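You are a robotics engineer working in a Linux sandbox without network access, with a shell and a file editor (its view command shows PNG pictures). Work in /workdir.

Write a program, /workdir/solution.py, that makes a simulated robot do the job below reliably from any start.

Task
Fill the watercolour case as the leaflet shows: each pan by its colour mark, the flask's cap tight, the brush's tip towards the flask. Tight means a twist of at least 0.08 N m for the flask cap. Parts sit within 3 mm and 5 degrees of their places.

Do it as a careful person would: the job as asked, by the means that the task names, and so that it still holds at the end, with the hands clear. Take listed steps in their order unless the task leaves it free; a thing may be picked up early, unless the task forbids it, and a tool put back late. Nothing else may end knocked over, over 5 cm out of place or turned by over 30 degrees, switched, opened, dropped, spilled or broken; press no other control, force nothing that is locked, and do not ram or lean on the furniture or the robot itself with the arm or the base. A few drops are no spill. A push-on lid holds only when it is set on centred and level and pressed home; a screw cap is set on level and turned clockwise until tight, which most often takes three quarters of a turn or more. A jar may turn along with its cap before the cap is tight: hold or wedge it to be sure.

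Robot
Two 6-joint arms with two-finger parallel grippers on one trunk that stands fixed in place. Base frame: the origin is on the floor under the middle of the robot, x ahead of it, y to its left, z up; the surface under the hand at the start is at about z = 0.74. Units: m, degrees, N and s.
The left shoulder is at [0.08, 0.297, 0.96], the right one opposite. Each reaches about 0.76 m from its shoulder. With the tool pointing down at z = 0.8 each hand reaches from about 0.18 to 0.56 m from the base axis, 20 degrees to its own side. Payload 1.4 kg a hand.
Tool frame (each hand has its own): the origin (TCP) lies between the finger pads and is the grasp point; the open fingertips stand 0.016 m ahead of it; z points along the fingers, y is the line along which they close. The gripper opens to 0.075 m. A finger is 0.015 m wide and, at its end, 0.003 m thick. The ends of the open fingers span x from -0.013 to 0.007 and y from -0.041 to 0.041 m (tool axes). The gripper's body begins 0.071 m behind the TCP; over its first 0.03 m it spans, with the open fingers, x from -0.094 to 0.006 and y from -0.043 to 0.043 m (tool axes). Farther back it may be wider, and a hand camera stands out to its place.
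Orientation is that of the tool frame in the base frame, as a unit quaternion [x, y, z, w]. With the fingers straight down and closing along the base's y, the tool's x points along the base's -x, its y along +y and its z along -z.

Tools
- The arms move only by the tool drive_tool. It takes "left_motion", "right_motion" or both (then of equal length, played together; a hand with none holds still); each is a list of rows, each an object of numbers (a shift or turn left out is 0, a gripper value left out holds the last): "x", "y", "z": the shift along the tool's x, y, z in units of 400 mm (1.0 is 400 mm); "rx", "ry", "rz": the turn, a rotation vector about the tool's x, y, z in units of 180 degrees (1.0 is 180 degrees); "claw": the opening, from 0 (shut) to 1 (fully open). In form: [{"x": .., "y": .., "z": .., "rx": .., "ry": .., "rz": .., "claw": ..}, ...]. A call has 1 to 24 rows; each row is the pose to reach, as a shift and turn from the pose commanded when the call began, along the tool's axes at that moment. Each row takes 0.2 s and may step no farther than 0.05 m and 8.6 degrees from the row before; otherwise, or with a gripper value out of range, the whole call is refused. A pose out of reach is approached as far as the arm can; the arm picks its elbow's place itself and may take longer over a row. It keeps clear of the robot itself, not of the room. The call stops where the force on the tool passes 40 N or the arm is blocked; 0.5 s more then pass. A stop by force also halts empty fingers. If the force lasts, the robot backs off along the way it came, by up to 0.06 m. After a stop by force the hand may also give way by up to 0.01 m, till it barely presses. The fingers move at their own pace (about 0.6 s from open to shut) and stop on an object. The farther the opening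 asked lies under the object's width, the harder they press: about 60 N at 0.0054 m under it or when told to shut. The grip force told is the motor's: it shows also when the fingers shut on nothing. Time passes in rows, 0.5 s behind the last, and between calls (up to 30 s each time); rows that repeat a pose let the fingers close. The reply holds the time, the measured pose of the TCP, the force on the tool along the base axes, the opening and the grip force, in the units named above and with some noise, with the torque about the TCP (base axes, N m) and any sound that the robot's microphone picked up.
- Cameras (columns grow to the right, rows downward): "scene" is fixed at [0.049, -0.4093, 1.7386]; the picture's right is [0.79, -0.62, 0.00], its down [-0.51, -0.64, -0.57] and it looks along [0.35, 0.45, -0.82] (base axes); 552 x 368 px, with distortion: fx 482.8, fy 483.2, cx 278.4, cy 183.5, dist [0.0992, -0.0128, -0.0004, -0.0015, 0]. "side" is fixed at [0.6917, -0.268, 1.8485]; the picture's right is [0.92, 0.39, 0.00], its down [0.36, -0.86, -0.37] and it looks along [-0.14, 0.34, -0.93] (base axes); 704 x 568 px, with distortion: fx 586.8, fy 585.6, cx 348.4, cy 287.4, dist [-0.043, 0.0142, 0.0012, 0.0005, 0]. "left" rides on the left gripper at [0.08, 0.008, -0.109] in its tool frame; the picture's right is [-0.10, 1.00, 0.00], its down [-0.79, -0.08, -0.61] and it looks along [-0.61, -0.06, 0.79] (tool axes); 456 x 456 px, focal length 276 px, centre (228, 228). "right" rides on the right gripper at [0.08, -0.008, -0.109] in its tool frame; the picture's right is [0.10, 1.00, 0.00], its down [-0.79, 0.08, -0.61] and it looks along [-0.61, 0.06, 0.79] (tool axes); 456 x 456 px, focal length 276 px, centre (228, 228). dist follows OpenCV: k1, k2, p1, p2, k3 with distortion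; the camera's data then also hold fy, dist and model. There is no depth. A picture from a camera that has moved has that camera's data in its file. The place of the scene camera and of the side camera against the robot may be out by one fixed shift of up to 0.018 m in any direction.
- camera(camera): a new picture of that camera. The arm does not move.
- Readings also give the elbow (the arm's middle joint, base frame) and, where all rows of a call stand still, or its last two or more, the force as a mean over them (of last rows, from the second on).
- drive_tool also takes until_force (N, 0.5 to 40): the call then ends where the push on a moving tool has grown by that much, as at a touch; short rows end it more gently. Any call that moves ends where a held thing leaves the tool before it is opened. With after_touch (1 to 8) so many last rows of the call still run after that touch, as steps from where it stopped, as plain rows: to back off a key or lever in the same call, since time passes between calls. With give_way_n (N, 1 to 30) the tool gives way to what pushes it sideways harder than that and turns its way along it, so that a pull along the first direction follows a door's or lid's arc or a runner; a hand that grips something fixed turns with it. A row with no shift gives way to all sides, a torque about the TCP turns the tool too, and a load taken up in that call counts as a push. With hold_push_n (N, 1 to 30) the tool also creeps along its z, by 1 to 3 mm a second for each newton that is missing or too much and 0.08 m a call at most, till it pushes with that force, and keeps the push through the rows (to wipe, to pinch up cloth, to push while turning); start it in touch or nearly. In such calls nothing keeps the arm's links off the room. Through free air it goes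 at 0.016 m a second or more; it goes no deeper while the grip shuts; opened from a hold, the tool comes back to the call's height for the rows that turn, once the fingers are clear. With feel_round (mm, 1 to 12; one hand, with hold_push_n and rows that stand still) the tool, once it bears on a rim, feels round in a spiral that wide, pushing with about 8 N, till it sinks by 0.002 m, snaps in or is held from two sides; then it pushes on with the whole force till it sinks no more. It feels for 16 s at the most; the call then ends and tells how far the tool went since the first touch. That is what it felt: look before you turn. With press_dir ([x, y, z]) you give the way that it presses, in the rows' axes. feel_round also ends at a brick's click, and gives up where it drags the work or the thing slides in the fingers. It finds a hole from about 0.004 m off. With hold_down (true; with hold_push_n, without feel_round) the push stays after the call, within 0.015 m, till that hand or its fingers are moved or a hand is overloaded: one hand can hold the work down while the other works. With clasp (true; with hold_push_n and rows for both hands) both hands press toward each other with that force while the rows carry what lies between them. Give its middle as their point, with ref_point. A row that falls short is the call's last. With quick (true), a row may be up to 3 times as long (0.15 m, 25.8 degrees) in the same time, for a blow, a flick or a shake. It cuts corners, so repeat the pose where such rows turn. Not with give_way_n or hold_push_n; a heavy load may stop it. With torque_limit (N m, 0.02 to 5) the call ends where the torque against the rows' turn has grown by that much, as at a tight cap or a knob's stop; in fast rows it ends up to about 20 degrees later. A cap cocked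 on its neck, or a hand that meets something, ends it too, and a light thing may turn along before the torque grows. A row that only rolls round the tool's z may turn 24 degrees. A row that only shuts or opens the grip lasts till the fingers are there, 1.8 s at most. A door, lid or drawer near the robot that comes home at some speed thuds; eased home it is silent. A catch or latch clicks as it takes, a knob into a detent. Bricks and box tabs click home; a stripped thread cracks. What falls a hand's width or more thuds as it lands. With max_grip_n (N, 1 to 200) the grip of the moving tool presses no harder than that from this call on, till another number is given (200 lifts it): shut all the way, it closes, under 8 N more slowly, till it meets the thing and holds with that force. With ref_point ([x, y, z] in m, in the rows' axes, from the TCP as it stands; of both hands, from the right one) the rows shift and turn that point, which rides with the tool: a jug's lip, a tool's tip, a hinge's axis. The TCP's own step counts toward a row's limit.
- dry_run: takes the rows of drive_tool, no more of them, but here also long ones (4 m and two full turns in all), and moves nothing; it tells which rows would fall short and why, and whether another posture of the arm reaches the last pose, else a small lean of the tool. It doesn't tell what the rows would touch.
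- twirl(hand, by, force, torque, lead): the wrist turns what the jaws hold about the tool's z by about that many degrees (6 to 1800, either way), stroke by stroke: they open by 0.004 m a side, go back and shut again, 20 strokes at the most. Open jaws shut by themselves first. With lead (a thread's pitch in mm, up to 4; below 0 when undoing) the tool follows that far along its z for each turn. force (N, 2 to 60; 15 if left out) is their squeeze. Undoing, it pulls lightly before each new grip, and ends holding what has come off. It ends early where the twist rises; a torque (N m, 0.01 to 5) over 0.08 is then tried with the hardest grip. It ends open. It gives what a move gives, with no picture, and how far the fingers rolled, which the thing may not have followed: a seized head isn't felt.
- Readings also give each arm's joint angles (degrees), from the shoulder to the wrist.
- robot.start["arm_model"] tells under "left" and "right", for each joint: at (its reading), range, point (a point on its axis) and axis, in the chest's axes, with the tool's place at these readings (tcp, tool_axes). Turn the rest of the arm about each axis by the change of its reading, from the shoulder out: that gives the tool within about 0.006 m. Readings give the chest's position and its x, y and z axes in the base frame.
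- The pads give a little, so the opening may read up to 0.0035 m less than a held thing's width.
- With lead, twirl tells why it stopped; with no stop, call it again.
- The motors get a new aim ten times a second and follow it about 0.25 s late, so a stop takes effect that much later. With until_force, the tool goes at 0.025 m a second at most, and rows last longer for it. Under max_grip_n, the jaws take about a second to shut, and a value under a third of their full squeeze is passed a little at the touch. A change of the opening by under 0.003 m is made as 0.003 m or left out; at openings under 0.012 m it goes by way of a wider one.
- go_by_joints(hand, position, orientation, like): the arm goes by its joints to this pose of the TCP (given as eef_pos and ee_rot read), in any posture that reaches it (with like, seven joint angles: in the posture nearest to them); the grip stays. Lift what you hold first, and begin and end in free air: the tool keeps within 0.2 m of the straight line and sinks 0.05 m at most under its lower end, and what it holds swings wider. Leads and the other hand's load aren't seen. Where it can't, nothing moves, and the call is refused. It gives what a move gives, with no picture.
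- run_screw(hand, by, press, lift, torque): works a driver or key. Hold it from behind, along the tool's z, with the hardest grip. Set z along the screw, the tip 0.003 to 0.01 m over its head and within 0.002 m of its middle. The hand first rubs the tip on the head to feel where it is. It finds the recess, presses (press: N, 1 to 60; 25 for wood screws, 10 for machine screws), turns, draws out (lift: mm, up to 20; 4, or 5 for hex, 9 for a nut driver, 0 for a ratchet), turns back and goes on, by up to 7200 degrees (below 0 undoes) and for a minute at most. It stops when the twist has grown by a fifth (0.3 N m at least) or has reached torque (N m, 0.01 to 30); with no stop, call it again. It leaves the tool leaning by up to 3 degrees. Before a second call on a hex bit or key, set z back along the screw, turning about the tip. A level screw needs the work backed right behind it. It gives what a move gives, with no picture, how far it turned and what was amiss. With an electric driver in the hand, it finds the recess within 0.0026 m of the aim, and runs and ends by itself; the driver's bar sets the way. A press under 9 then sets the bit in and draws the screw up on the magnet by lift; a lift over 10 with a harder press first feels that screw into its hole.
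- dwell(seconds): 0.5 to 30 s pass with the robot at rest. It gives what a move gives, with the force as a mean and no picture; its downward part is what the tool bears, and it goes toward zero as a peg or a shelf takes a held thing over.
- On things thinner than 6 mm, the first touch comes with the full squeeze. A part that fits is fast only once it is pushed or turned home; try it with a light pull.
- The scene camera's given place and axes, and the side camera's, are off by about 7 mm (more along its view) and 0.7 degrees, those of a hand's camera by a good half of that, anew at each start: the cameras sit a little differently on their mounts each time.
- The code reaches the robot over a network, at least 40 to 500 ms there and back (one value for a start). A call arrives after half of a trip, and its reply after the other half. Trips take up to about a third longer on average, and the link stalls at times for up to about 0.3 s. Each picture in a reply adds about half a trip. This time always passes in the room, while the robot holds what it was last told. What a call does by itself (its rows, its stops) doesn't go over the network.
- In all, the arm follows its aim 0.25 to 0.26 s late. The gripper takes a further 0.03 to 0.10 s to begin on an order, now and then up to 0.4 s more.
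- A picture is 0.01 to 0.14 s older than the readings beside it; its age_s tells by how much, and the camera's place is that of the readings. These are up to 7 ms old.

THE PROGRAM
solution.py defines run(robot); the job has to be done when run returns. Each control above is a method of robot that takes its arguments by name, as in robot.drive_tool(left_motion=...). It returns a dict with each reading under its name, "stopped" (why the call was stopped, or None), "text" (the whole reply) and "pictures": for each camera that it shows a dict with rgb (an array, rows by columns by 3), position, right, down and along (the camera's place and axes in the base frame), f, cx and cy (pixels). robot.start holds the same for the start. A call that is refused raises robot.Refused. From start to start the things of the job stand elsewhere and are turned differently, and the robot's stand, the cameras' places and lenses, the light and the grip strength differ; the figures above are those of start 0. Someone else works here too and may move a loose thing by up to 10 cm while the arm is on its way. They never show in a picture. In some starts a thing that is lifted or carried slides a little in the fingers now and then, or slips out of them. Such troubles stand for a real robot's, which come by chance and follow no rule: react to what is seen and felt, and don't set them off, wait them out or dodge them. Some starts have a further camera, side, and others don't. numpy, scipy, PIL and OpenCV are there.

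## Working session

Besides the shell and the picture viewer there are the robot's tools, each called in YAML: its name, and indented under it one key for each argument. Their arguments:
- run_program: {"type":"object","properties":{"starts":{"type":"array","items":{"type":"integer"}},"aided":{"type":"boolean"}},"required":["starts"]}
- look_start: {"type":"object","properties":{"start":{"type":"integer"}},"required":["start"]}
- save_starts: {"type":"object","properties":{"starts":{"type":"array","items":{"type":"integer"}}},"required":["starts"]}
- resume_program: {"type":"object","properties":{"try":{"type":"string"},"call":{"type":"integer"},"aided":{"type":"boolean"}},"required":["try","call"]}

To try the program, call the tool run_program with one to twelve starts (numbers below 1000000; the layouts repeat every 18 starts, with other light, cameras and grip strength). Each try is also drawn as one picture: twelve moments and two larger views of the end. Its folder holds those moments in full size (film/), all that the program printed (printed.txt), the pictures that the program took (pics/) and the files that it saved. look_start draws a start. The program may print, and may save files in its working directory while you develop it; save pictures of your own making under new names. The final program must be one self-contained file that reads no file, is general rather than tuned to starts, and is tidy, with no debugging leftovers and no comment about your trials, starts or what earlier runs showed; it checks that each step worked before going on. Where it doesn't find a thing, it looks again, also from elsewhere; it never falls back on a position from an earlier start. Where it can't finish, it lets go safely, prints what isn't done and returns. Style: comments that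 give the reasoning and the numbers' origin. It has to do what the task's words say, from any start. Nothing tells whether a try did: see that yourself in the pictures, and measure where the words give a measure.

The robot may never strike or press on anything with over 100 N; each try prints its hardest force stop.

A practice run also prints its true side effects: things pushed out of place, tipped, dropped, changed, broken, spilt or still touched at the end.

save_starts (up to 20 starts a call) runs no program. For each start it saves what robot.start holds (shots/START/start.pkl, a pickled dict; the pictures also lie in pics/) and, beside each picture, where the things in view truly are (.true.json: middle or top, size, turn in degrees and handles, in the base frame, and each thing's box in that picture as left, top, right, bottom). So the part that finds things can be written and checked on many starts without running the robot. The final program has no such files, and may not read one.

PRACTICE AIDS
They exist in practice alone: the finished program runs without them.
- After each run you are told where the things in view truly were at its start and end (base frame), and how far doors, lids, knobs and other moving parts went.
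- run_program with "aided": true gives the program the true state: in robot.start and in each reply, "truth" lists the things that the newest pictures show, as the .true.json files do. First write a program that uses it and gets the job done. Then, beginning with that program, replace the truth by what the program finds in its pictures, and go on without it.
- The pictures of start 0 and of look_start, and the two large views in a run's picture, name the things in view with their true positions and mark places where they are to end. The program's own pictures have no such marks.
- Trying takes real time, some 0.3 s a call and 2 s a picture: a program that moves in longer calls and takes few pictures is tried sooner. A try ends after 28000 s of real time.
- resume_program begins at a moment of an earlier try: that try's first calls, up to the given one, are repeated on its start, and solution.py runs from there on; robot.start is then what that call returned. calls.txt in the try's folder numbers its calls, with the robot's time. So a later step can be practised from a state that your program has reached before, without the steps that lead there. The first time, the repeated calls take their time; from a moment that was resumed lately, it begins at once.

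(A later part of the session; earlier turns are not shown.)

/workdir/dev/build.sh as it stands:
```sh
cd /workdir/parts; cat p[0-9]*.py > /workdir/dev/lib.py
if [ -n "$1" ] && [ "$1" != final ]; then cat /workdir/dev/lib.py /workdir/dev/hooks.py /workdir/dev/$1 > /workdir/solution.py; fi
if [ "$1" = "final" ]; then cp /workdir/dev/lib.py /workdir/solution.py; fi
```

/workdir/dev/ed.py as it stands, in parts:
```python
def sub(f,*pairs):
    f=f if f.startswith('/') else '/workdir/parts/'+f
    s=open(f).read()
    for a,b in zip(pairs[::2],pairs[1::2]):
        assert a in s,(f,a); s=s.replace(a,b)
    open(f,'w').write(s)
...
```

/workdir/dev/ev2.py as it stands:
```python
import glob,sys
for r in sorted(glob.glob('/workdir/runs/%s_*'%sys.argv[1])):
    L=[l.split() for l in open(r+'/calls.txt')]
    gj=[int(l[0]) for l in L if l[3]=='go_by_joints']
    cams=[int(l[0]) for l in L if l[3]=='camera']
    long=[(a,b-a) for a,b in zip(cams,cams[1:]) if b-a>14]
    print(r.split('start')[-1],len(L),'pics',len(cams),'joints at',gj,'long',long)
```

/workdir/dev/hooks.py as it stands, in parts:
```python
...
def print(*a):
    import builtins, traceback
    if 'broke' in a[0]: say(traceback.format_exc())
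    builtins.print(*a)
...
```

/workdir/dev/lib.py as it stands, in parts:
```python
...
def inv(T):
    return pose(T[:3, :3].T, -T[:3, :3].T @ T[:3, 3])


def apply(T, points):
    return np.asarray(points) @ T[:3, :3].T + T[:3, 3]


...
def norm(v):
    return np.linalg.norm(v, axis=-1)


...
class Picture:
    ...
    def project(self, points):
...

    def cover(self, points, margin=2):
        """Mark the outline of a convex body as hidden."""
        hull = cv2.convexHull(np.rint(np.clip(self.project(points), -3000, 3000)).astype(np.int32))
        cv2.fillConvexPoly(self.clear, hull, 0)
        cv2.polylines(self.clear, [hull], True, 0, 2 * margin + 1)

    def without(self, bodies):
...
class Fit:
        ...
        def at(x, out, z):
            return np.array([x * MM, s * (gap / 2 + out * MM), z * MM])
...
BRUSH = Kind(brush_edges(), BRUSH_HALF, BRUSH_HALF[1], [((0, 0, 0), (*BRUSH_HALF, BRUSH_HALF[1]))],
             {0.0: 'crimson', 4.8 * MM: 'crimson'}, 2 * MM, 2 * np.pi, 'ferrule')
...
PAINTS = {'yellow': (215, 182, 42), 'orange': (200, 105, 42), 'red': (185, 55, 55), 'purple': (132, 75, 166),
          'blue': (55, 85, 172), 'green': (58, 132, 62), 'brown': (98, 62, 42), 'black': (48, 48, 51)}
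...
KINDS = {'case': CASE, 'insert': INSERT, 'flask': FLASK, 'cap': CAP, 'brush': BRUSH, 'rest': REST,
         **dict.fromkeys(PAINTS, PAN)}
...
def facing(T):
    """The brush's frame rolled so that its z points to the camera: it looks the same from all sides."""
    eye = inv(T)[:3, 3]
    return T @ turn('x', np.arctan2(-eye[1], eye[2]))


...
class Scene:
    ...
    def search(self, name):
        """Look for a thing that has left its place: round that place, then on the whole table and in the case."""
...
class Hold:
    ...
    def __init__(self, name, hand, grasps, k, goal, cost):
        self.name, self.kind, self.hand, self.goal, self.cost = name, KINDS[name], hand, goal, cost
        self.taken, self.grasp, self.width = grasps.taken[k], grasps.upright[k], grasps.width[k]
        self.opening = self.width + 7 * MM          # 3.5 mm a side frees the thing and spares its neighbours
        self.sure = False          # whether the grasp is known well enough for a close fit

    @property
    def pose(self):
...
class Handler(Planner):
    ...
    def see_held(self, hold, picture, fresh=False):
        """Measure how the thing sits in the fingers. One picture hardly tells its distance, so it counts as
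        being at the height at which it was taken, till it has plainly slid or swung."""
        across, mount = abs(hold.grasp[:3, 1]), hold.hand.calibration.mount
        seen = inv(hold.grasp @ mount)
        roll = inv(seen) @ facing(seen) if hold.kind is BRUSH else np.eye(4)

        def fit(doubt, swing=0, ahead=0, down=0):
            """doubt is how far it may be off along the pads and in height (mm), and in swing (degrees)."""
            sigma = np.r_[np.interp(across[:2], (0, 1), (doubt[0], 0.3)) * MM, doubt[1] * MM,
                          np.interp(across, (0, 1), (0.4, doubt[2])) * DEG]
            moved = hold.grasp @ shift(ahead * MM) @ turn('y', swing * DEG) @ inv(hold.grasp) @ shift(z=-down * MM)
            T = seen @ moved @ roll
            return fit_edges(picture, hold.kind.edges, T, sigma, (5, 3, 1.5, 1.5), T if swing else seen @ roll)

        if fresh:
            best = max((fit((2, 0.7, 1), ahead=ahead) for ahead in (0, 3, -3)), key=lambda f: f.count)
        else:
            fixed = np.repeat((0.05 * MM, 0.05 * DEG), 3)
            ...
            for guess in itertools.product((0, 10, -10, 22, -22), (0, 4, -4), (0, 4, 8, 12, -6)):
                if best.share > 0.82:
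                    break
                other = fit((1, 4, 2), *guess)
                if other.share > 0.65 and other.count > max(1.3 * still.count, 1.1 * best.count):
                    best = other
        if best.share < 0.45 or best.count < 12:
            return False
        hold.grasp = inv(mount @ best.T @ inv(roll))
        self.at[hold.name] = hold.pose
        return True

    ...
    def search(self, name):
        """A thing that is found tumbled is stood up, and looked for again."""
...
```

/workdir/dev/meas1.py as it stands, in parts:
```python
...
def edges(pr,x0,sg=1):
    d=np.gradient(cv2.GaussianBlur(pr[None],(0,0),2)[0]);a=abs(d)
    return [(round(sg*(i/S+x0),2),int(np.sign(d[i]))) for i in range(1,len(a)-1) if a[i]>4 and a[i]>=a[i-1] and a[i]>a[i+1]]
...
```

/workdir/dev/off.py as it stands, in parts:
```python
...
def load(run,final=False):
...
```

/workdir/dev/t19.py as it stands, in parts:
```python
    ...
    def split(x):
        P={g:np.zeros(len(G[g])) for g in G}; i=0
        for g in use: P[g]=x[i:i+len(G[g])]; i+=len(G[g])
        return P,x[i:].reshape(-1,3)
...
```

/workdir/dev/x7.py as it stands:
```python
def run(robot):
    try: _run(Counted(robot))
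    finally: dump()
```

```bash
cd /workdir/dev; ls -la /tmp/like*.pkl; python - <<'E'
import pickle,numpy as np
R=sum((pickle.load(open(f'/tmp/like{k}.pkl','rb')) for k in (0,1)),[])
print(len(R))
for r in R:
    if r[5]>1 or r[6]>1 or r[4]!='True':
        print(r[0],r[1],r[2],r[3],r[4],*['%.2f'%x for x in r[5:]], 'UNMOVED' if r[7]>max(.6,r[9]) else '')
E
cat hooks.py
```

```text
-rw-r--r-- 1 agent agent 54490 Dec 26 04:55 /tmp/like0.pkl
-rw-r--r-- 1 agent agent 53559 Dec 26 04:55 /tmp/like1.pkl
817
043_start125 red 69 70 True 1.84 1.18 0.91 0.34 0.82 UNMOVED
043_start125 flask 94 95 True 2.14 1.53 0.75 0.19 0.56 UNMOVED
043_start128 insert 61 62 True 4.02 0.57 0.11 0.33 0.14 
043_start128 brush 109 110 True 1.97 0.50 0.22 0.14 0.20 
043_start135 cap 101 102 True 1.27 0.30 0.69 0.14 0.64 UNMOVED
049_start143 insert 66 67 True 4.73 2.35 0.35 0.69 0.48 
049_start143 yellow 95 99 True 3.33 0.91 0.92 0.13 0.76 UNMOVED
049_start143 green 121 125 True 3.34 0.40 0.94 0.22 0.82 UNMOVED
049_start143 brush 146 147 True 1.19 0.81 0.57 0.13 0.50 
049_start145 orange 61 62 True 3.09 0.20 0.81 0.46 0.71 UNMOVED
055_start145 insert 56 57 True 7.10 0.64 0.21 0.46 0.31 
055_start145 red 69 70 True 1.22 2.11 0.89 0.31 0.81 UNMOVED
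055_start145 flask 95 96 True 2.39 4.11 0.22 0.42 0.28 
055_start151 blue 69 70 True 2.01 0.71 0.90 0.30 0.78 UNMOVED
056_start153 orange 57 58 True 2.60 0.62 0.80 0.34 0.67 UNMOVED
056_start153 cap 91 92 True 1.16 1.22 0.46 0.54 0.66 
056_start166 insert 49 50 True 2.91 0.64 0.03 0.21 0.05 
056_start166 flask 95 96 True 1.05 1.62 0.62 0.38 0.59 UNMOVED
059_start158 yellow 58 61 True 0.78 1.21 0.87 0.14 0.79 UNMOVED
059_start158 yellow 61 62 True 4.63 1.81 0.94 0.23 0.80 UNMOVED
061_start163 yellow 56 57 True 6.46 2.70 0.88 0.29 0.78 UNMOVED
062_start167 brush 84 85 True 3.12 7.70 0.42 0.06 0.36 
062_start169 brush 93 94 True 1.59 1.97 0.59 0.22 0.50 
065_start178 cap 95 96 True 1.17 0.70 0.27 0.57 0.48 
049_start144 red 64 65 True 2.88 1.00 0.83 0.36 0.71 UNMOVED
049_start146 flask 99 100 True 3.26 1.81 0.05 0.41 0.08 
055_start150 green 83 84 True 4.49 0.30 0.91 0.26 0.79 UNMOVED
056_start152 blue 65 66 True 1.04 0.81 0.89 0.53 0.79 UNMOVED
061_start164 flask 103 104 True 15.06 23.90 0.83 0.27 0.68 UNMOVED
061_start164 flask 104 105 False 0.00 0.00 0.62 0.24 0.55 UNMOVED
061_start164 flask 104 106 False 0.00 0.00 0.77 0.24 0.62 UNMOVED
062_start168 brown 88 89 True 2.76 0.55 0.91 0.30 0.77 UNMOVED
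062_start168 brush 104 105 True 0.97 1.53 0.47 0.12 0.41 
062_start170 orange 47 48 True 5.50 1.11 0.84 0.25 0.75 UNMOVED
062_start170 flask 79 80 True 2.28 2.60 0.17 0.42 0.29 
062_start182 insert 92 97 True 0.40 1.10 0.70 0.54 0.75 
062_start182 insert 97 100 True 0.41 1.10 0.73 0.55 0.78 
062_start182 flask 143 144 True 7.37 0.42 0.82 0.36 0.72 UNMOVED
065_start174 yellow 56 57 True 3.70 1.33 0.92 0.29 0.82 UNMOVED
065_start176 yellow 56 58 True 1.92 0.40 0.83 0.05 0.79 UNMOVED
065_start179 yellow 72 73 True 5.34 17.20 0.48 0.25 0.50 
065_start179 yellow 73 74 True 2.96 6.00 0.82 0.16 0.71 UNMOVED


# ======== dev hooks
import pickle, time, sys, json, glob, types
np.set_printoptions(linewidth=200, suppress=True, precision=1)
MD = np.repeat((1e3, 1 / DEG), 3)
PICS = []; STATES = {}; CALLS = [0]; DEPTH = [0]; LAST = {}
class Counted:
    def __init__(self, robot): self.r = robot; self.Refused = robot.Refused; self.start = robot.start
    def __getattr__(self, name):
        f = getattr(self.r, name)
        def g(**k):
            r = f(**k); CALLS[0] += 1
            if r.get('truth'): LAST['truth'] = r['truth']
            if r.get('t'): LAST['t'] = r['t']
            if r.get('stopped'): say('STOPPED', name, r['stopped'])
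            if 'out of reach' in r.get('text', ''): say('SHORT', [l for l in r['text'].split('\n') if 'out of reach' in l])
            if name in ('twirl',): say([l for l in r['text'].split('\n') if not l.startswith(('left', 'right', 'chest'))], {k: v for k, v in r.items() if k not in ('text', 'truth', 'pictures') and not k.startswith(('left', 'right', 'chest'))})
            return r
        return g
LOG = open('dev.txt', 'a', buffering=1)
def say(*a): LOG.write(f"{CALLS[0]:4d} " + ' ' * DEPTH[0] + ' '.join(str(x) for x in a) + '\n')
def fp(T): return f'({T[0,3]*1e3:.1f},{T[1,3]*1e3:.1f},{T[2,3]*1e3-740:.1f},{yaw_of(T)/DEG:.1f})'
def fmt(x):
    if isinstance(x, Hold): return f'<{x.name} {x.hand.side} w{x.width*1e3:.0f} lean{np.degrees(np.arccos(np.clip(-x.taken[2,2],-1,1))):.0f} c{x.cost:.1f} gap{x.hand.gap*1e3:.1f}>'
    if isinstance(x, Hand): return x.side
    if isinstance(x, Picture): return f'p{x.number}'
    if isinstance(x, Fit): return f'fit{x.count}/{x.share:.2f}'
    if isinstance(x, np.ndarray): return fp(x) if x.shape == (4, 4) else (f'way{len(x)}{fp(x[-1])}' if x.ndim == 3 else str(x))
    if isinstance(x, (float, np.floating)): return f'{x*1e3:.1f}m'
    if isinstance(x, (list, tuple)): return '[' + ','.join(fmt(y) for y in x[:6] if not (isinstance(y, np.ndarray) and y.ndim == 2 and y.shape != (4, 4))) + ']'
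    if callable(x): return ''
    return str(x)
def trace(cls, name, enter=False, after=None):
    f = getattr(cls, name)
    def g(self, *a, **k):
        if enter: say('>', name, *map(fmt, a)); DEPTH[0] += 1
        old = a[0].grasp if name == 'see_held' else None
        try: r = f(self, *a, **k)
        finally:
            if enter: DEPTH[0] -= 1
        extra = to_vec(a[0].grasp @ inv(old)) * MD if old is not None else (after(self, a, r) if after else '')
        say('<' if enter else '', name, *([] if enter else map(fmt, a)), '=', fmt(r), extra)
        return r
    setattr(cls, name, g)
_look = Hand.look
def _logged_look(self):
    p = _look(self)
    p.number = len(PICS); job = LAST.get('job')
    PICS.append(dict(jpg=cv2.imencode('.png', p.raw)[1], given=p.given, q=p.q, side=self.side, gap=self.gap, clear=np.packbits(p.clear), at=dict(job.at) if job else None,
        placed=set(job.placed) if job else None, truth=LAST.pop('truth', None), values=self.calibration.values, fingers=bool(self.calibration.fingers), cal=self.calibration))
    return p
Hand.look = _logged_look
def checkpoint(job, tag):
    rs = [h.robot for h in job.hands]
    for h in job.hands: h.robot = None; h.reply = {k: v for k, v in h.reply.items() if k not in ('pictures', 'truth')}
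    STATES[CALLS[0]] = pickle.dumps(dict(job=plain(job), calls=CALLS[0]))
    for h, r in zip(job.hands, rs): h.robot = r
    say('CHECKPOINT', tag)
def plain(o):
    if isinstance(o, (Scene, Hand, Calibration, Fit)): return ('OBJ', type(o).__name__, {k: plain(v) for k, v in o.__dict__.items() if k not in ('robot', 'other')})
    if isinstance(o, list): return [plain(x) for x in o]
    if isinstance(o, tuple): return tuple(plain(x) for x in o)
    return o
def unplain(o):
    if isinstance(o, tuple) and len(o) == 3 and isinstance(o[0], str) and o[0] == 'OBJ':
        x = object.__new__(globals()['Job' if o[1] in ('Handler', 'Job') and 'Job' in globals() else o[1]]); x.__dict__.update({k: unplain(v) for k, v in o[2].items()}); return x
    if isinstance(o, list): return [unplain(x) for x in o]
    if isinstance(o, tuple): return tuple(unplain(x) for x in o)
    return o
def restore(robot, run, call):
    D = pickle.loads(pickle.load(open(glob.glob(f'/workdir/runs/{run}*/states.pkl')[0], 'rb'))[call])
    job = unplain(D['job']); CALLS[0] = call
    for h in job.hands:
        h.robot = robot; c = h.calibration; h.hold = None; h.__dict__.setdefault('misses', [])
        if len(c.values) == 13: c.values = np.r_[c.values[:12], 0, 0, c.values[12], 0, 0]
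    job.__dict__.setdefault('fallen', set()); job.places['cap'] = shift(*SOCKET, FLOOR + SHOULDER)
    job.robot = robot; LAST['job'] = job; job.hands[0].other, job.hands[1].other = job.hands[::-1]
    return job
def dump(extra=None):
    pickle.dump(STATES, open('states.pkl', 'wb'))
    for p in PICS:
        c = p.pop('cal'); p.update(gain=c.gain, mount=c.given_mount)
    pickle.dump(dict(extra=extra, pics=PICS), open('log.pkl', 'wb'))
    import resource; say('PEAK MB', resource.getrusage(resource.RUSAGE_SELF).ru_maxrss // 1024)
def rms(c):
    out = []
    for place in {v[2] for v in c.views}:
        Ts = [c.tool(q) @ c.mount @ f.T for q, f, pl in c.views if pl == place]
        e = np.array([to_vec(inv(flat(*Ts[0][:2, 3], TABLE, yaw_of(Ts[0]))) @ T) for T in Ts]); e[:, [0, 1, 5]] -= e[:, [0, 1, 5]].mean(0); out += list(e)
    return np.sqrt(np.mean(np.square(out), 0)) * MD if out else None
def cal(job):
    for h in job.hands:
        c = h.calibration
        say(h.side, bool(c.fingers), len(c.views), 'off', c.values[:6] / DEG, 'mount', c.values[6:12] * MD, 'base', c.values[12:] * MD[:5], 'rms', rms(c))
def true_of(name):
    t = PICS[-1]['truth']
    if not t: return ''
    t = t['things'] if isinstance(t, dict) else t
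    at = LAST['job'].at.get(name)
    t = [x for x in t if x['name'].endswith('pan' if name in PAINTS else name.split()[-1])]
    if not t or at is None: return ''
    x = min(t, key=lambda x: norm(np.array(x['centre'][:2]) - at[:2, 3]))
    return f"true({x['centre'][0]*1e3:.0f},{x['centre'][1]*1e3:.0f},{x['foot_top_z'][0]*1e3-740:.0f},{x['yaw']:.0f},t{x['tilt']})"
for n in ('pick', 'set_aside', 'bring_case', 'pull_insert', 'search'): trace(Handler, n, True)
for n in ('see_held', 'close_on', 'case_route', 'carry'): trace(Handler, n)
trace(Handler, 'settle', after=lambda s, a, r: (a[0].pose[:3, 3] - a[1][:3, 3]) * 1e3)
trace(Handler, 'see', after=lambda s, a, r: fp(s.at[a[1]]) + true_of(a[1]))
trace(Handler, 'see_base', after=lambda s, a, r: fp(s.at['case']) + true_of('case'))
trace(Handler, 'view_case', after=lambda s, a, r: fp(s.at['case']) + true_of('case'))
trace(Handler, 'calibrate', after=lambda s, a, r: cal(s))
trace(Handler, 'survey', after=lambda s, a, r: {k: fp(T) for k, T in s.at.items()})
for n in ('install', 'put_in'): trace(Job, n, True)
trace(Job, 'aim')
trace(Job, 'lower', after=lambda s, a, r: to_vec(inv(a[1]) @ a[0].pose) * MD)
trace(Job, 'tip_in', after=lambda s, a, r: to_vec(inv(a[1]) @ a[0].pose) * MD)
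trace(Job, 'sits', after=lambda s, a, r: f"{fmt(LAST['fit'][0])} {to_vec(LAST['fit'][1]) * MD} {true_of(a[1])}")
_fit_edges = fit_edges
def fit_edges(picture, edges, T, *a, **k):
    f = _fit_edges(picture, edges, T, *a, **k); LAST['fit'] = f, inv(T) @ f.T
    return f
trace(Job, 'twist', after=lambda s, a, r: f'{a[0].twist} {a[0].gap}')
def print(*a):
    import builtins, traceback
    if 'broke' in a[0]: say(traceback.format_exc())
    builtins.print(*a)
trace(Job, 'tip_on', after=lambda s, a, r: to_vec(inv(a[1]) @ a[0].pose) * MD); trace(Job, 'tighten', True); trace(Job, 'put_back', True); trace(Job, 'achieve', True)
def _forms(s, name): return ' '.join(f + fp(s.at[f]) + f't{tilt_of(s.at[f])/DEG:.0f}' + true_of(f) for f in (name, *TUMBLED.get(KINDS[name], ())) if f in s.at)
trace(Job, 'see_askew', after=lambda s, a, r: _forms(s, a[1])); trace(Job, 'stand_up', True)

trace(Job, 'inspect', True); trace(Job, 'read_marks', after=lambda s, a, r: all(np.allclose(s.places[n], INSERT_PLACE @ shift(*xy)) for n, xy in zip(PAINTS, POCKETS)))
for n in ('survey', 'bring_case', 'calibrate', 'achieve'):
    def _wrap(n=n, f=getattr(Job, n)):
        def g(self, *a, **k):
            r = f(self, *a, **k)
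            if DEPTH[0] == 0: checkpoint(self, f"{n} {a} t={LAST.get('t')} cpu={time.process_time():.0f}")
            return r
        setattr(Job, n, g)
    _wrap()
_init = Job.__init__
def _logged_init(self, robot):
    _init(self, robot); LAST['job'] = self
Job.__init__ = _logged_init
_run = run
MOVES = []
_follow = Hand.follow
def _logged_follow(self, path, gap=None, rest=1, **o):
    q0 = self.q; was = self.astray
    r = _follow(self, path, gap, rest, **o)
    MOVES.append(dict(side=self.side, q0=q0, path=self.calibration.readings(np.array(path)), cmd=joints_for(self.side, self.command), q=self.q, ok=r and not was and not self.astray,
                      rest=rest, by=sys._getframe(1).f_code.co_name, by2=sys._getframe(2).f_code.co_name, held=self.hold.name if self.hold else None, call=CALLS[0]))
    return r
Hand.follow = _logged_follow
_dump = dump
def dump(extra=None):
    _dump(extra); pickle.dump(MOVES, open('moves.pkl', 'wb'))
```

```bash
cd /workdir; sed -n 1,85p parts/p8_steps.py
```

```text
# ---------------------------------------------------------------- the job

class Job(Handler):
    # How far above its place each kind first meets the case: pins, pocket, socket, neck and cradles.
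    ENTRY = {INSERT: 11.6 * MM, PAN: PLATE, FLASK: SOCKET_TOP - FLOOR, CAP: FLASK_TOP - SHOULDER, BRUSH: 6 * MM}

    capped = False          # once set on, the cap holds to the flask and can only be turned
    tight = False

    def look_past(self, hold, place):
        """Find the case where the held thing hides too much of it, or where it has been pushed aside."""
        hand, start = hold.hand, hold.hand.pose
        for aside in (0, 0.07, -0.07):
            T = hand.lifted(start @ shift(y=aside), 0.06)
            if hand.margin(T) > 2 * DEG:
                hand.travel(T, T[2, 3])
                self.at[hold.name], picture = hold.pose, hand.look()
                if self.see_base(picture, place) or self.see_case(picture) and self.see_base(picture, place):
                    return True
        return False

    def aim(self, hold, place, height):
        """Bring the held thing that far above its place, by pictures that show both. The shut fingers may
        hide nearly all of the brush."""
        hand, seen_past = hold.hand, False
        for _ in range(4):
            picture = hand.look()
            if not (self.holds(hold) and (self.see_held(hold, picture) or hold.kind is BRUSH)):
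                return False
            if not (self.see_base(picture, place) or seen_past or (seen_past := self.look_past(hold, place))):
                return False
            T = shift(z=height) @ self.at['case'] @ place @ hold.grasp
            off = norm(to_vec(inv(T) @ hand.pose) * np.repeat((1, 0.1), 3))
            if off < 7 * MM:
                return True
            if hand.margin(T) < 0.5 * DEG:
                return False
            if off > 0.02:
                self.carry(hold, T @ inv(hold.grasp))
            else:
                hand.move(T, speed=0.05)
                self.settle(hand, T, 4 * MM)
        return False

    def is_down(self, hold, goal, attempt):
        """A thing that has missed stays 6 mm up or more. The readings are good to about 3 mm, so where they
        leave a doubt twice, the thing is let go of and a picture decides."""
        limit = 4 * MM if hold.kind is PAN and not attempt else 5.3 * MM
        return self.holds(hold) and hold.pose[2, 3] - goal[2, 3] < limit

    def lower(self, hold, goal, attempt):
        """Straight down. Where the insert comes to rest on the pins, it is rubbed over them in a widening
        spiral; friction in the joints swallows about half of its radius."""
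        hand, T, entry = hold.hand, goal @ hold.grasp, self.ENTRY[hold.kind]
        hand.move(shift(z=entry + 3 * MM) @ T, speed=0.04)
        self.settle(hand, shift(z=entry + 3 * MM) @ T, 1 * MM)
        if hold.kind is INSERT:
            hand.move(shift(z=entry - 6 * MM) @ T, speed=0.02)
            for ring in range(4):
                if hold.pose[2, 3] - goal[2, 3] < entry - 4.5 * MM or not self.holds(hold):
                    break
                spiral = zip(np.linspace(1 + ring, 2 + ring, 12) * 1.2 * MM, np.arange(12) * 30 * DEG + attempt * 2)
                hand.follow([shift(r * np.cos(angle), r * np.sin(angle), entry - 7 * MM) @ T for r, angle in spiral])
        hand.move(shift(z=-3 * MM) @ T, speed=0.03)
        if hold.kind is BRUSH:          # the cradles don't guide it lengthwise, so the arm's drift is made good
            along = goal[:3, 0]
            self.settle(hand, shift(*along * (along @ (T - hand.pose)[:3, 3])) @ hand.pose, 0.5 * MM, 5)
        return self.is_down(hold, goal, attempt)

    def tip_in(self, hold, goal, attempt):
        """A square foot has 0.5 mm of play, less than the arm can aim. So it is tilted till one corner is
        3 mm lower than the next, that corner is dipped in well clear of the walls and slid against them.
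        The arm yields about 1.5 mm to a newton, so the command goes well beyond the walls, and deeper after a miss."""
        hand, kind, ways, dip = hold.hand, hold.kind, [], (5.5 if attempt else 4) * MM
        rim = shift(z=self.ENTRY[kind]) @ goal
        for sx, sy in itertools.product((1, -1), repeat=2):
            corner = shift(*kind.half * (sx, sy))
            tilt = np.array([0, 0, 0, *(1.5 * MM / kind.half[::-1] * (-sy, sx)), 0])

            def held(out, depth, share):
                return rim @ corner @ shift(out * sx, out * sy, -depth) @ from_vec(share * tilt) @ inv(corner)

            way = [held(-3.5 * MM, -6 * MM, 1), held(-3.5 * MM, dip, 1), held(5 * MM, dip + 0.5 * MM, 1),
```

```bash
cd /workdir/dev; cat > e1.py <<'E'
from ed import *
sub('p2_vision.py',
'''    def cover(self, points, margin=2):
        """Mark the outline of a convex body as hidden."""
        hull = cv2.convexHull(np.rint(np.clip(self.project(points), -3000, 3000)).astype(np.int32))
        cv2.fillConvexPoly(self.clear, hull, 0)
        cv2.polylines(self.clear, [hull], True, 0, 2 * margin + 1)
''',
'''    def outline(self, points, margin):
        """Which pixels show the convex body with these points, or lie within margin pixels of it."""
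        hull = cv2.convexHull(np.rint(np.clip(self.project(points), -3000, 3000)).astype(np.int32))
        inside = cv2.fillConvexPoly(np.zeros_like(self.clear), hull, 1)
        return cv2.polylines(inside, [hull], True, 1, 2 * margin + 1) > 0

    def cover(self, points, margin=2):
        """Mark a convex body as hidden."""
        self.clear[self.outline(points, margin)] = 0

    def shows_same(self, other, points):
        """Whether a convex body lies in the same rows as in the other picture. Light and background differ, so
        the pattern of its slopes is compared: it must be well alike, and more so than one row up or down."""
        inside = self.outline(points, 1) & (self.clear & other.clear > 0)
        if inside.sum() < 30:
            return False
        slopes = [norm(cv2.Sobel(cv2.GaussianBlur(p.rgb, (0, 0), 0.7), cv2.CV_32F, 0, 1)) / 8 for p in (self, other)]
        now, then = (slope / (slope + 8) for slope in slopes)
        alike = [np.corrcoef(now[inside], np.roll(then, rows, 0)[inside])[0, 1] for rows in (0, -1, 1)]
        return alike[0] > max(0.6, *alike[1:])
''')
sub('p6_plan.py',
'''        self.sure = False          # whether the grasp is known well enough for a close fit
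''',
'''        self.sure = False          # whether the grasp is known well enough for a close fit
        self.view = None           # the picture in which the grasp was last measured
''')
sub('p7_job.py',
'''        being at the height at which it was taken, till it has plainly slid or swung."""
''',
'''        being at the height at which it was taken, till it has plainly slid or swung. Edges behind it can
        pass for its own, so the grasp is left alone while the thing looks as it did."""
''',
'''        roll = inv(seen) @ facing(seen) if hold.kind is BRUSH else np.eye(4)

''',
'''        roll = inv(seen) @ facing(seen) if hold.kind is BRUSH else np.eye(4)
        if hold.view and picture.shows_same(hold.view, apply(seen @ roll, hold.kind.edges.points)):
            self.at[hold.name] = hold.pose
            return True

''',
'''        hold.grasp = inv(mount @ best.T @ inv(roll))
        self.at[hold.name] = hold.pose
''',
'''        if fresh or best is not still:
            hold.grasp, hold.view = inv(mount @ best.T @ inv(roll)), picture
        self.at[hold.name] = hold.pose
''')
E
python e1.py; sh build.sh; awk 'length>120' lib.py; grep -n "\.cover(\|see_held" lib.py
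cat > t60.py <<'E'
from off import *
import re,sys,lib
from collections import Counter
C=Counter()
for run in sorted(glob.glob('/workdir/runs/0[456][0-9]_*')):
    if int(run.split('/')[-1][:3]) not in (43,49,55,56,59,61,62,65): continue
    L=open(run+'/dev.txt').read().split('\n'); P,_=load(run.split('/')[-1]); ref=None; fresh=False
    for l in L:
        if 'close_on' in l: fresh=True
        g=re.search(r'see_held <(\w+) .*> p(\d+) = (\w+) \[(.*)\]',l)
        if not g or g[1] not in KINDS: continue
        name,k,ok,d=g[1],int(g[2]),g[3],np.array(g[4].split(),float)
        if fresh: ref=k; T=None; fresh=False; continue
        p=P[k]
        if T is None: T=inv(p.T)@p.at[name]
        Tf=facing(T) if name=='brush' else T
        s=p.shows_same(P[ref],apply(Tf,KINDS[name].edges.points))
        C['pan' if name in PAINTS else name, bool(norm(d)>1), bool(s)]+=1
        if norm(d)>1: ref=k
for k in sorted(C): print(k,C[k])
E
time python t60.py
```

```text
250:                other.cover(apply(back, corners))
888:            picture.cover(apply(inv(self.calibration.mount), hull), 2 if self.calibration.fingers else 14)
1665:            self.see_held(hold, hand.look(), fresh=True)
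1673:    def see_held(self, hold, picture, fresh=False):
1725:            self.see_held(hold, hand.look())
1905:            if not (self.holds(hold) and (self.see_held(hold, picture) or hold.kind is BRUSH)):
('brush', False, False) 44
('brush', False, True) 24
('brush', True, False) 6
('cap', False, False) 42
('cap', False, True) 22
('cap', True, False) 2
('cap', True, True) 1
('flask', False, False) 5
('flask', False, True) 61
('flask', True, False) 3
('flask', True, True) 4
('insert', False, True) 96
('insert', True, False) 6
('pan', False, True) 482
('pan', True, False) 1
('pan', True, True) 18
real	0m31.804s
user	0m30.608s
sys	0m1.021s
```

```bash
cd /workdir; sh dev/build.sh x7.py; python -c "import solution"
```

```text
(no output)
```

run_program:
  starts: [12608,14409]

```text
start 12608: the program ran to its end; ended at 737 s after 405 calls; force stops 0; side effects: none; picture: runs/071_start12608/film.png
truly, at the start (base frame, m): watercolour case middle [0.471, -0.151, 0.752], turned -86.0 degrees; pan insert middle [0.691, 0.159, 0.751], turned -179.0 degrees; paint pan middle [0.462, -0.419, 0.747], turned -94.0 degrees; paint pan middle [0.289, 0.002, 0.747], turned 130.0 degrees; paint pan middle [0.3, 0.088, 0.747], turned 168.0 degrees; paint pan middle [0.446, -0.574, 0.747], turned 64.0 degrees; paint pan middle [0.388, 0.036, 0.747], turned -1.0 degrees; paint pan middle [0.281, -0.341, 0.747], turned -146.0 degrees; paint pan middle [0.328, -0.428, 0.747], turned 134.0 degrees; paint pan middle [0.502, 0.111, 0.747], turned 136.0 degrees; water flask middle [0.517, -0.325, 0.764], turned -145.0 degrees; wash brush middle [0.59, -0.364, 0.757], turned -90.0 degrees; flask cap middle [0.44, -0.477, 0.747], turned -30.0 degrees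; brush rest middle [0.59, -0.356, 0.748], turned -90.0 degrees
truly, at the end (base frame, m): watercolour case middle [0.471, -0.151, 0.752], turned -86.0 degrees; pan insert middle [0.487, -0.119, 0.763], turned -87.0 degrees; paint pan middle [0.509, -0.064, 0.759], turned -86.0 degrees; paint pan middle [0.511, -0.1, 0.759], turned 94.0 degrees; paint pan middle [0.513, -0.136, 0.759], turned 94.0 degrees; paint pan middle [0.515, -0.172, 0.759], turned 94.0 degrees; paint pan middle [0.459, -0.067, 0.759], turned -87.0 degrees; paint pan middle [0.461, -0.103, 0.759], turned -87.0 degrees; paint pan middle [0.463, -0.138, 0.759], turned 93.0 degrees; paint pan middle [0.465, -0.175, 0.759], turned -87.0 degrees; water flask middle [0.507, -0.237, 0.776], turned -177.0 degrees; wash brush middle [0.412, -0.138, 0.764], turned -87.0 degrees; flask cap middle [0.507, -0.237, 0.797], turned 159.0 degrees
The case is filled.

start 14409: the program ran to its end; ended at 916 s after 482 calls; force stops 0; side effects: none; picture: runs/071_start14409/film.png
truly, at the start (base frame, m): watercolour case middle [0.6, 0.014, 0.752], turned -19.0 degrees; pan insert middle [0.591, 0.251, 0.751], turned -12.0 degrees; paint pan middle [0.391, -0.184, 0.747], turned -122.0 degrees; paint pan middle [0.345, 0.266, 0.747], turned 86.0 degrees; paint pan middle [0.463, 0.42, 0.747], turned 20.0 degrees; paint pan middle [0.296, -0.289, 0.747], turned -30.0 degrees; paint pan middle [0.404, 0.281, 0.747], turned -16.0 degrees; paint pan middle [0.382, 0.04, 0.747], turned -83.0 degrees; paint pan middle [0.414, -0.245, 0.747], turned -23.0 degrees; paint pan middle [0.348, 0.358, 0.747], turned -5.0 degrees; water flask middle [0.55, -0.147, 0.764], turned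 170.0 degrees; wash brush middle [0.663, -0.202, 0.757], turned -119.0 degrees; flask cap middle [0.538, -0.225, 0.747], turned 153.0 degrees
truly, at the end (base frame, m): watercolour case middle [0.378, 0.041, 0.752], turned -74.0 degrees; pan insert middle [0.387, 0.075, 0.763], turned -74.0 degrees; paint pan middle [0.397, 0.134, 0.759], turned -75.0 degrees; paint pan middle [0.407, 0.099, 0.759], turned 105.0 degrees; paint pan middle [0.416, 0.064, 0.759], turned -75.0 degrees; paint pan middle [0.426, 0.029, 0.759], turned -75.0 degrees; paint pan middle [0.349, 0.12, 0.759], turned -75.0 degrees; paint pan middle [0.359, 0.086, 0.759], turned 105.0 degrees; paint pan middle [0.368, 0.051, 0.759], turned 105.0 degrees; paint pan middle [0.377, 0.016, 0.759], turned -74.0 degrees; water flask middle [0.431, -0.035, 0.776], turned -75.0 degrees; wash brush middle [0.317, 0.042, 0.764], turned -74.0 degrees; flask cap middle [0.431, -0.035, 0.797], turned -19.0 degrees
The case is filled.
```

```bash
cd /workdir; sh dev/build.sh final; cat dev/odd.sh; sh dev/odd.sh 071; grep -n "yellow" runs/071_start12608/dev.txt | head -40
```

```text
#!/bin/sh
# anything out of the ordinary in a batch
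for d in /workdir/runs/$1*/; do grep -E "STOPPED|SHORT|Trace|put_back <|> search|stand_up|achieve = False|close_on.*False|aim.*False|read_marks.*False|sits.*False|tip_on.*False|tighten = False|lower.*False|tip_in.*False|see p.*False" $d/dev.txt | grep -v "= None" | sed -E 's/ +/ /g; s/<([a-z]+) [^>]*>/\1/; s/\([^)]*\)//g' | awk -v n=$(basename $d) 'BEGIN{printf "%s:",n} {k=($2==">"||$2=="<")?$3" "$4:($2=="sits"||$2=="see")?$2" "$4:$2" "$3; printf " %s %s;",$1,k} END{print ""}'; done
071_start12608: 81 search insert; 153 tip_in orange; 371 STOPPED drive_tool; 377 STOPPED drive_tool;
071_start14409: 173 sits yellow; 369 tip_on cap; 440 STOPPED drive_tool; 452 STOPPED drive_tool;
5:  74  survey = None {'case': '(472.2,-150.3,0.0,-86.6)', 'insert': '(692.1,163.2,-2.1,-179.0)', 'flask': '(519.0,-326.3,-1.1,34.8)', 'cap': '(441.8,-478.4,0.2,-0.9)', 'brush': '(593.7,-364.7,17.1,-90.1)', 'rest': '(593.7,-364.7,17.1,-90.1)', 'orange': '(287.4,7.2,0.5,-49.9)', 'green': '(280.9,-340.9,0.2,34.2)', 'red': '(298.0,93.6,-1.5,-12.7)', 'brown': '(327.5,-427.5,1.3,-46.2)', 'yellow': '(463.6,-420.1,0.1,86.2)', 'blue': '(388.5,39.2,-0.8,-0.6)', 'purple': '(448.1,-576.3,1.0,63.7)', 'black': '(499.5,116.6,-1.8,-43.6)'}
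57: 122 > achieve yellow
58: 122  > install yellow
59: 122   > pick yellow 
60: 124     see p42 yellow 20.0m 209.4m = True (461.9,-419.8,2.0,86.3)
62: 129     close_on <yellow right w21 lean15 c1.3 gap20.0> = True 
63: 130     see_held <yellow right w21 lean15 c1.3 gap20.0> p43 = True [ 0.   0.3  0.4  1.4  0.  -0. ]
64: 131   < pick = <yellow right w21 lean15 c1.3 gap20.0> 
65: 131   > put_in <yellow right w21 lean15 c1.3 gap20.0>
66: 132     carry <yellow right w21 lean15 c1.3 gap20.0> (510.2,-62.9,37.1,93.6) = True 
67: 133     see_held <yellow right w21 lean15 c1.3 gap20.0> p44 = True [ 0. -0. -0.  0.  0.  0.]
69: 133     aim <yellow right w21 lean15 c1.3 gap20.0> (-84.0,43.0,-727.6,180.0) 24.0m = True 
71: 136     tip_in <yellow right w21 lean15 c1.3 gap20.0> (509.7,-62.8,11.9,93.8) 0 = True [-0.7 -0.1  1.6 -0.3  0.3  0.2]
73: 139     sits p45 yellow = True fit60/0.97 [-0.4  0.6  0.5 -0.  -0.1  0.2] 
77: 139 CHECKPOINT achieve ('yellow',) t=275.2 cpu=44
336: 404   sits p92 yellow = True fit44/0.90 [-0.4  0.3  0.3  0.4 -0.2  0. ] 
```

run_program:
  starts: [201,202,203,204,205,206]

```text
start 201: the program ran to its end; ended at 870 s after 483 calls; force stops 0; side effects: none; picture: runs/072_start201/film.png
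truly, at the start (base frame, m): watercolour case middle [0.524, 0.094, 0.752], turned -94.0 degrees; pan insert middle [0.745, 0.333, 0.751], turned 168.0 degrees; paint pan middle [0.376, -0.032, 0.747], turned 5.0 degrees; paint pan middle [0.354, 0.263, 0.747], turned -146.0 degrees; paint pan middle [0.442, 0.402, 0.747], turned -19.0 degrees; paint pan middle [0.272, -0.194, 0.747], turned 137.0 degrees; paint pan middle [0.288, 0.124, 0.747], turned -71.0 degrees; paint pan middle [0.45, -0.159, 0.747], turned -109.0 degrees; paint pan middle [0.339, -0.136, 0.747], turned -5.0 degrees; paint pan middle [0.288, 0.206, 0.747], turned 151.0 degrees; water flask middle [0.455, -0.078, 0.764], turned 100.0 degrees; wash brush middle [0.611, -0.18, 0.757], turned -89.0 degrees; flask cap middle [0.481, -0.216, 0.747], turned -125.0 degrees; brush rest middle [0.611, -0.171, 0.748], turned -89.0 degrees
truly, at the end (base frame, m): watercolour case middle [0.391, 0.043, 0.752], turned -113.0 degrees; pan insert middle [0.419, 0.063, 0.763], turned -113.0 degrees; paint pan middle [0.463, 0.104, 0.759], turned 67.0 degrees; paint pan middle [0.449, 0.07, 0.759], turned -113.0 degrees; paint pan middle [0.435, 0.037, 0.759], turned -113.0 degrees; paint pan middle [0.421, 0.004, 0.759], turned 67.0 degrees; paint pan middle [0.417, 0.123, 0.759], turned -113.0 degrees; paint pan middle [0.403, 0.09, 0.759], turned -113.0 degrees; paint pan middle [0.389, 0.057, 0.759], turned -113.0 degrees; paint pan middle [0.374, 0.023, 0.759], turned 67.0 degrees; water flask middle [0.385, -0.05, 0.776], turned 156.0 degrees; wash brush middle [0.344, 0.081, 0.764], turned -113.0 degrees; flask cap middle [0.385, -0.05, 0.797], turned -116.0 degrees
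The case is filled.

start 202: the program ran to its end; ended at 854 s after 449 calls; force stops 0; side effects: none; picture: runs/072_start202/film.png
truly, at the start (base frame, m): watercolour case middle [0.594, -0.059, 0.752], turned -8.0 degrees; pan insert middle [0.675, 0.167, 0.751], turned 8.0 degrees; paint pan middle [0.288, -0.217, 0.747], turned -106.0 degrees; paint pan middle [0.341, 0.013, 0.747], turned -25.0 degrees; paint pan middle [0.528, 0.388, 0.747], turned -19.0 degrees; paint pan middle [0.478, -0.415, 0.747], turned 21.0 degrees; paint pan middle [0.46, 0.119, 0.747], turned 86.0 degrees; paint pan middle [0.577, -0.235, 0.747], turned -59.0 degrees; paint pan middle [0.413, -0.275, 0.747], turned -150.0 degrees; paint pan middle [0.549, 0.107, 0.747], turned 98.0 degrees; water flask middle [0.48, -0.292, 0.764], turned -72.0 degrees; wash brush middle [0.723, -0.348, 0.757], turned -71.0 degrees; flask cap middle [0.577, -0.371, 0.747], turned 7.0 degrees
truly, at the end (base frame, m): watercolour case middle [0.369, -0.085, 0.752], turned -11.0 degrees; pan insert middle [0.343, -0.061, 0.763], turned -11.0 degrees; paint pan middle [0.295, -0.026, 0.759], turned -11.0 degrees; paint pan middle [0.33, -0.033, 0.759], turned 169.0 degrees; paint pan middle [0.366, -0.04, 0.759], turned -11.0 degrees; paint pan middle [0.401, -0.048, 0.759], turned 168.0 degrees; paint pan middle [0.285, -0.076, 0.759], turned -12.0 degrees; paint pan middle [0.321, -0.083, 0.759], turned -12.0 degrees; paint pan middle [0.355, -0.089, 0.759], turned 168.0 degrees; paint pan middle [0.391, -0.097, 0.759], turned -12.0 degrees; water flask middle [0.462, -0.073, 0.776], turned 78.0 degrees; wash brush middle [0.344, -0.139, 0.764], turned -11.0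 degrees; flask cap middle [0.462, -0.073, 0.797], turned -125.0 degrees
The case is filled.

start 203: the program ran to its end; ended at 866 s after 444 calls; force stops 0; side effects: none; picture: runs/072_start203/film.png
truly, at the start (base frame, m): watercolour case middle [0.49, -0.08, 0.752], turned -90.0 degrees; pan insert middle [0.588, 0.141, 0.751], turned 169.0 degrees; paint pan middle [0.346, -0.254, 0.747], turned -88.0 degrees; paint pan middle [0.323, 0.123, 0.747], turned -91.0 degrees; paint pan middle [0.407, 0.224, 0.747], turned 170.0 degrees; paint pan middle [0.395, -0.422, 0.747], turned 31.0 degrees; paint pan middle [0.461, 0.165, 0.747], turned 120.0 degrees; paint pan middle [0.541, -0.244, 0.747], turned -90.0 degrees; paint pan middle [0.476, -0.263, 0.747], turned -66.0 degrees; paint pan middle [0.335, 0.264, 0.747], turned -139.0 degrees; water flask middle [0.599, -0.305, 0.764], turned -74.0 degrees; wash brush middle [0.671, -0.235, 0.757], turned -79.0 degrees; flask cap middle [0.511, -0.353, 0.747], turned -21.0 degrees
truly, at the end (base frame, m): watercolour case middle [0.361, -0.051, 0.752], turned -89.0 degrees; pan insert middle [0.379, -0.021, 0.763], turned -90.0 degrees; paint pan middle [0.403, 0.033, 0.759], turned -90.0 degrees; paint pan middle [0.404, -0.003, 0.759], turned -89.0 degrees; paint pan middle [0.404, -0.039, 0.759], turned 90.0 degrees; paint pan middle [0.404, -0.075, 0.759], turned 90.0 degrees; paint pan middle [0.353, 0.032, 0.759], turned 90.0 degrees; paint pan middle [0.354, -0.004, 0.759], turned -90.0 degrees; paint pan middle [0.354, -0.039, 0.759], turned 90.0 degrees; paint pan middle [0.354, -0.075, 0.759], turned -89.0 degrees; water flask middle [0.392, -0.139, 0.776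], turned -91.0 degrees; wash brush middle [0.304, -0.035, 0.764], turned -89.0 degrees; flask cap middle [0.392, -0.139, 0.797], turned 39.0 degrees
The case is filled.

start 204: the program ran to its end; ended at 914 s after 477 calls; force stops 0; side effects: none; picture: runs/072_start204/film.png
truly, at the start (base frame, m): watercolour case middle [0.642, 0.05, 0.752], turned 161.0 degrees; pan insert middle [0.637, 0.351, 0.751], turned 110.0 degrees; paint pan middle [0.346, -0.111, 0.747], turned 44.0 degrees; paint pan middle [0.352, 0.223, 0.747], turned -86.0 degrees; paint pan middle [0.461, 0.476, 0.747], turned 97.0 degrees; paint pan middle [0.521, -0.241, 0.747], turned -132.0 degrees; paint pan middle [0.443, 0.164, 0.747], turned -164.0 degrees; paint pan middle [0.433, 0.037, 0.747], turned -1.0 degrees; paint pan middle [0.325, -0.192, 0.747], turned -2.0 degrees; paint pan middle [0.342, 0.298, 0.747], turned -121.0 degrees; water flask middle [0.489, -0.109, 0.764], turned 150.0 degrees; wash brush middle [0.633, -0.238, 0.757], turned -73.0 degrees; flask cap middle [0.421, -0.176, 0.747], turned -55.0 degrees
truly, at the end (base frame, m): watercolour case middle [0.361, 0.042, 0.752], turned -178.0 degrees; pan insert middle [0.392, 0.025, 0.763], turned -178.0 degrees; paint pan middle [0.446, 0.002, 0.759], turned -178.0 degrees; paint pan middle [0.41, 0.0, 0.759], turned -178.0 degrees; paint pan middle [0.374, -0.001, 0.759], turned 2.0 degrees; paint pan middle [0.338, -0.002, 0.759], turned 2.0 degrees; paint pan middle [0.445, 0.052, 0.759], turned -179.0 degrees; paint pan middle [0.409, 0.05, 0.759], turned 1.0 degrees; paint pan middle [0.373, 0.049, 0.759], turned 2.0 degrees; paint pan middle [0.337, 0.048, 0.759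], turned -178.0 degrees; water flask middle [0.274, 0.009, 0.776], turned -89.0 degrees; wash brush middle [0.375, 0.1, 0.764], turned -178.0 degrees; flask cap middle [0.274, 0.009, 0.797], turned 64.0 degrees
The case is filled.

start 205: the program ran to its end; ended at 905 s after 442 calls; force stops 0; side effects: none; picture: runs/072_start205/film.png
truly, at the start (base frame, m): watercolour case middle [0.605, 0.009, 0.752], turned 163.0 degrees; pan insert middle [0.679, 0.322, 0.751], turned 92.0 degrees; paint pan middle [0.354, -0.092, 0.747], turned -130.0 degrees; paint pan middle [0.42, 0.178, 0.747], turned 45.0 degrees; paint pan middle [0.332, 0.251, 0.747], turned -71.0 degrees; paint pan middle [0.421, -0.246, 0.747], turned 171.0 degrees; paint pan middle [0.49, 0.176, 0.747], turned 9.0 degrees; paint pan middle [0.427, -0.09, 0.747], turned 90.0 degrees; paint pan middle [0.36, -0.225, 0.747], turned 143.0 degrees; paint pan middle [0.454, 0.282, 0.747], turned -77.0 degrees; water flask middle [0.541, -0.161, 0.764], turned 57.0 degrees; wash brush middle [0.659, -0.245, 0.757], turned -92.0 degrees; flask cap middle [0.451, -0.15, 0.747], turned -125.0 degrees
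truly, at the end (base frame, m): watercolour case middle [0.387, 0.027, 0.752], turned 168.0 degrees; pan insert middle [0.413, 0.003, 0.763], turned 168.0 degrees; paint pan middle [0.461, -0.032, 0.759], turned -12.0 degrees; paint pan middle [0.425, -0.025, 0.759], turned -12.0 degrees; paint pan middle [0.39, -0.018, 0.759], turned 168.0 degrees; paint pan middle [0.355, -0.01, 0.759], turned 168.0 degrees; paint pan middle [0.471, 0.017, 0.759], turned -12.0 degrees; paint pan middle [0.436, 0.024, 0.759], turned -12.0 degrees; paint pan middle [0.401, 0.031, 0.759], turned 168.0 degrees; paint pan middle [0.365, 0.038, 0.759], turned 168.0 degrees; water flask middle [0.295, 0.016, 0.776], turned 77.0 degrees; wash brush middle [0.417, 0.08, 0.764], turned 168.0 degrees; flask cap middle [0.295, 0.016, 0.797], turned -167.0 degrees
The case is filled.

start 206: the program ran to its end; ended at 839 s after 439 calls; force stops 0; side effects: none; picture: runs/072_start206/film.png
truly, at the start (base frame, m): watercolour case middle [0.471, -0.151, 0.752], turned -86.0 degrees; pan insert middle [0.691, 0.159, 0.751], turned -179.0 degrees; paint pan middle [0.462, -0.419, 0.747], turned -94.0 degrees; paint pan middle [0.289, 0.002, 0.747], turned 130.0 degrees; paint pan middle [0.3, 0.088, 0.747], turned 168.0 degrees; paint pan middle [0.446, -0.574, 0.747], turned 64.0 degrees; paint pan middle [0.388, 0.036, 0.747], turned -1.0 degrees; paint pan middle [0.281, -0.341, 0.747], turned -146.0 degrees; paint pan middle [0.328, -0.428, 0.747], turned 134.0 degrees; paint pan middle [0.502, 0.111, 0.747], turned 136.0 degrees; water flask middle [0.517, -0.325, 0.764], turned -145.0 degrees; wash brush middle [0.59, -0.364, 0.757], turned -90.0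 degrees; flask cap middle [0.44, -0.477, 0.747], turned -30.0 degrees; brush rest middle [0.59, -0.356, 0.748], turned -90.0 degrees
truly, at the end (base frame, m): watercolour case middle [0.376, -0.184, 0.752], turned -85.0 degrees; pan insert middle [0.391, -0.152, 0.763], turned -85.0 degrees; paint pan middle [0.411, -0.096, 0.759], turned -85.0 degrees; paint pan middle [0.414, -0.132, 0.759], turned 95.0 degrees; paint pan middle [0.418, -0.168, 0.759], turned 95.0 degrees; paint pan middle [0.421, -0.204, 0.759], turned 95.0 degrees; paint pan middle [0.361, -0.101, 0.759], turned -85.0 degrees; paint pan middle [0.365, -0.137, 0.759], turned -85.0 degrees; paint pan middle [0.368, -0.172, 0.759], turned 95.0 degrees; paint pan middle [0.371, -0.208, 0.759], turned -85.0 degrees; water flask middle [0.414, -0.269, 0.776], turned -86.0 degrees; wash brush middle [0.317, -0.176, 0.764], turned -85.0 degrees; flask cap middle [0.414, -0.269, 0.797], turned 86.0 degrees
The case is filled.
```

```bash
cd /workdir; cp solution.py dev/solution_v3.py; head -2 dev/ends070.txt; cat dev/chk.py; python dev/ev2.py 072; ls runs/072_start201
```

```text
7203: 391 44 752 -112 419 65 763 -112 462 105 759 67 449 72 759 -112 435 38 759 -112 421 5 759 68 416 124 759 -112 402 91 759 -112 389 58 759 -112 375 24 759 68 385 -49 776 156 343 80 764 -112 385 -49 797 -117
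8104: 401 -82 752 -55 399 -46 763 -56 389 12 759 -56 409 -18 759 124 429 -48 759 -55 450 -77 759 124 347 -16 759 125 368 -46 759 125 388 -76 759 125 409 -105 759 125 475 -138 776 -146 344 -103 764 -56 475 -138 797 -140
import numpy as np,sys
# case x,y,yaw; insert; 8 pans; flask; brush; cap  (x y z yaw)
def chk(name,txt):
    v=np.array(txt.split(),float).reshape(-1,4); c=v[0]; a=np.radians(c[3]); R=np.array([[np.cos(a),-np.sin(a)],[np.sin(a),np.cos(a)]])
    loc=(v[1:,:2]-c[:2])@R
    want=[(-30,18)]+[(-30+x,18+y) for y in (25,-25) for x in (-54,-18,18,54)]+[(88,30),(-16.1,-58),(88,30)]
    z=[763]+[759]*8+[776,764,797]; per=[360]+[180]*8+[90,360,1e-6]
    e=np.linalg.norm(loc-want,axis=1); dy=[abs((y-c[3]+p/2)%p-p/2) for y,p in zip(v[1:,3],per)]
    print(name,'max xy %.1f (%d)'%(e.max(),e.argmax()),'brush',np.round(loc[10]-want[10],1),'max dz %.0f'%abs(v[1:,2]-z).max(),'max yaw %.0f'%max(dy))
for l in open(sys.argv[1]):
    if l.strip(): n,t=l.split(':'); chk(n,t)
201 483 pics 113 joints at [425, 456] long [(361, 65)]
202 449 pics 102 joints at [426] long [(348, 79)]
203 444 pics 109 joints at [391, 419] long [(329, 63)]
204 477 pics 107 joints at [449, 474] long [(383, 67)]
205 442 pics 105 joints at [89, 95, 407, 434] long [(344, 64)]
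206 439 pics 101 joints at [384] long [(320, 65)]
calls.txt
film
film.png
pics
printed.txt
solution.py
```

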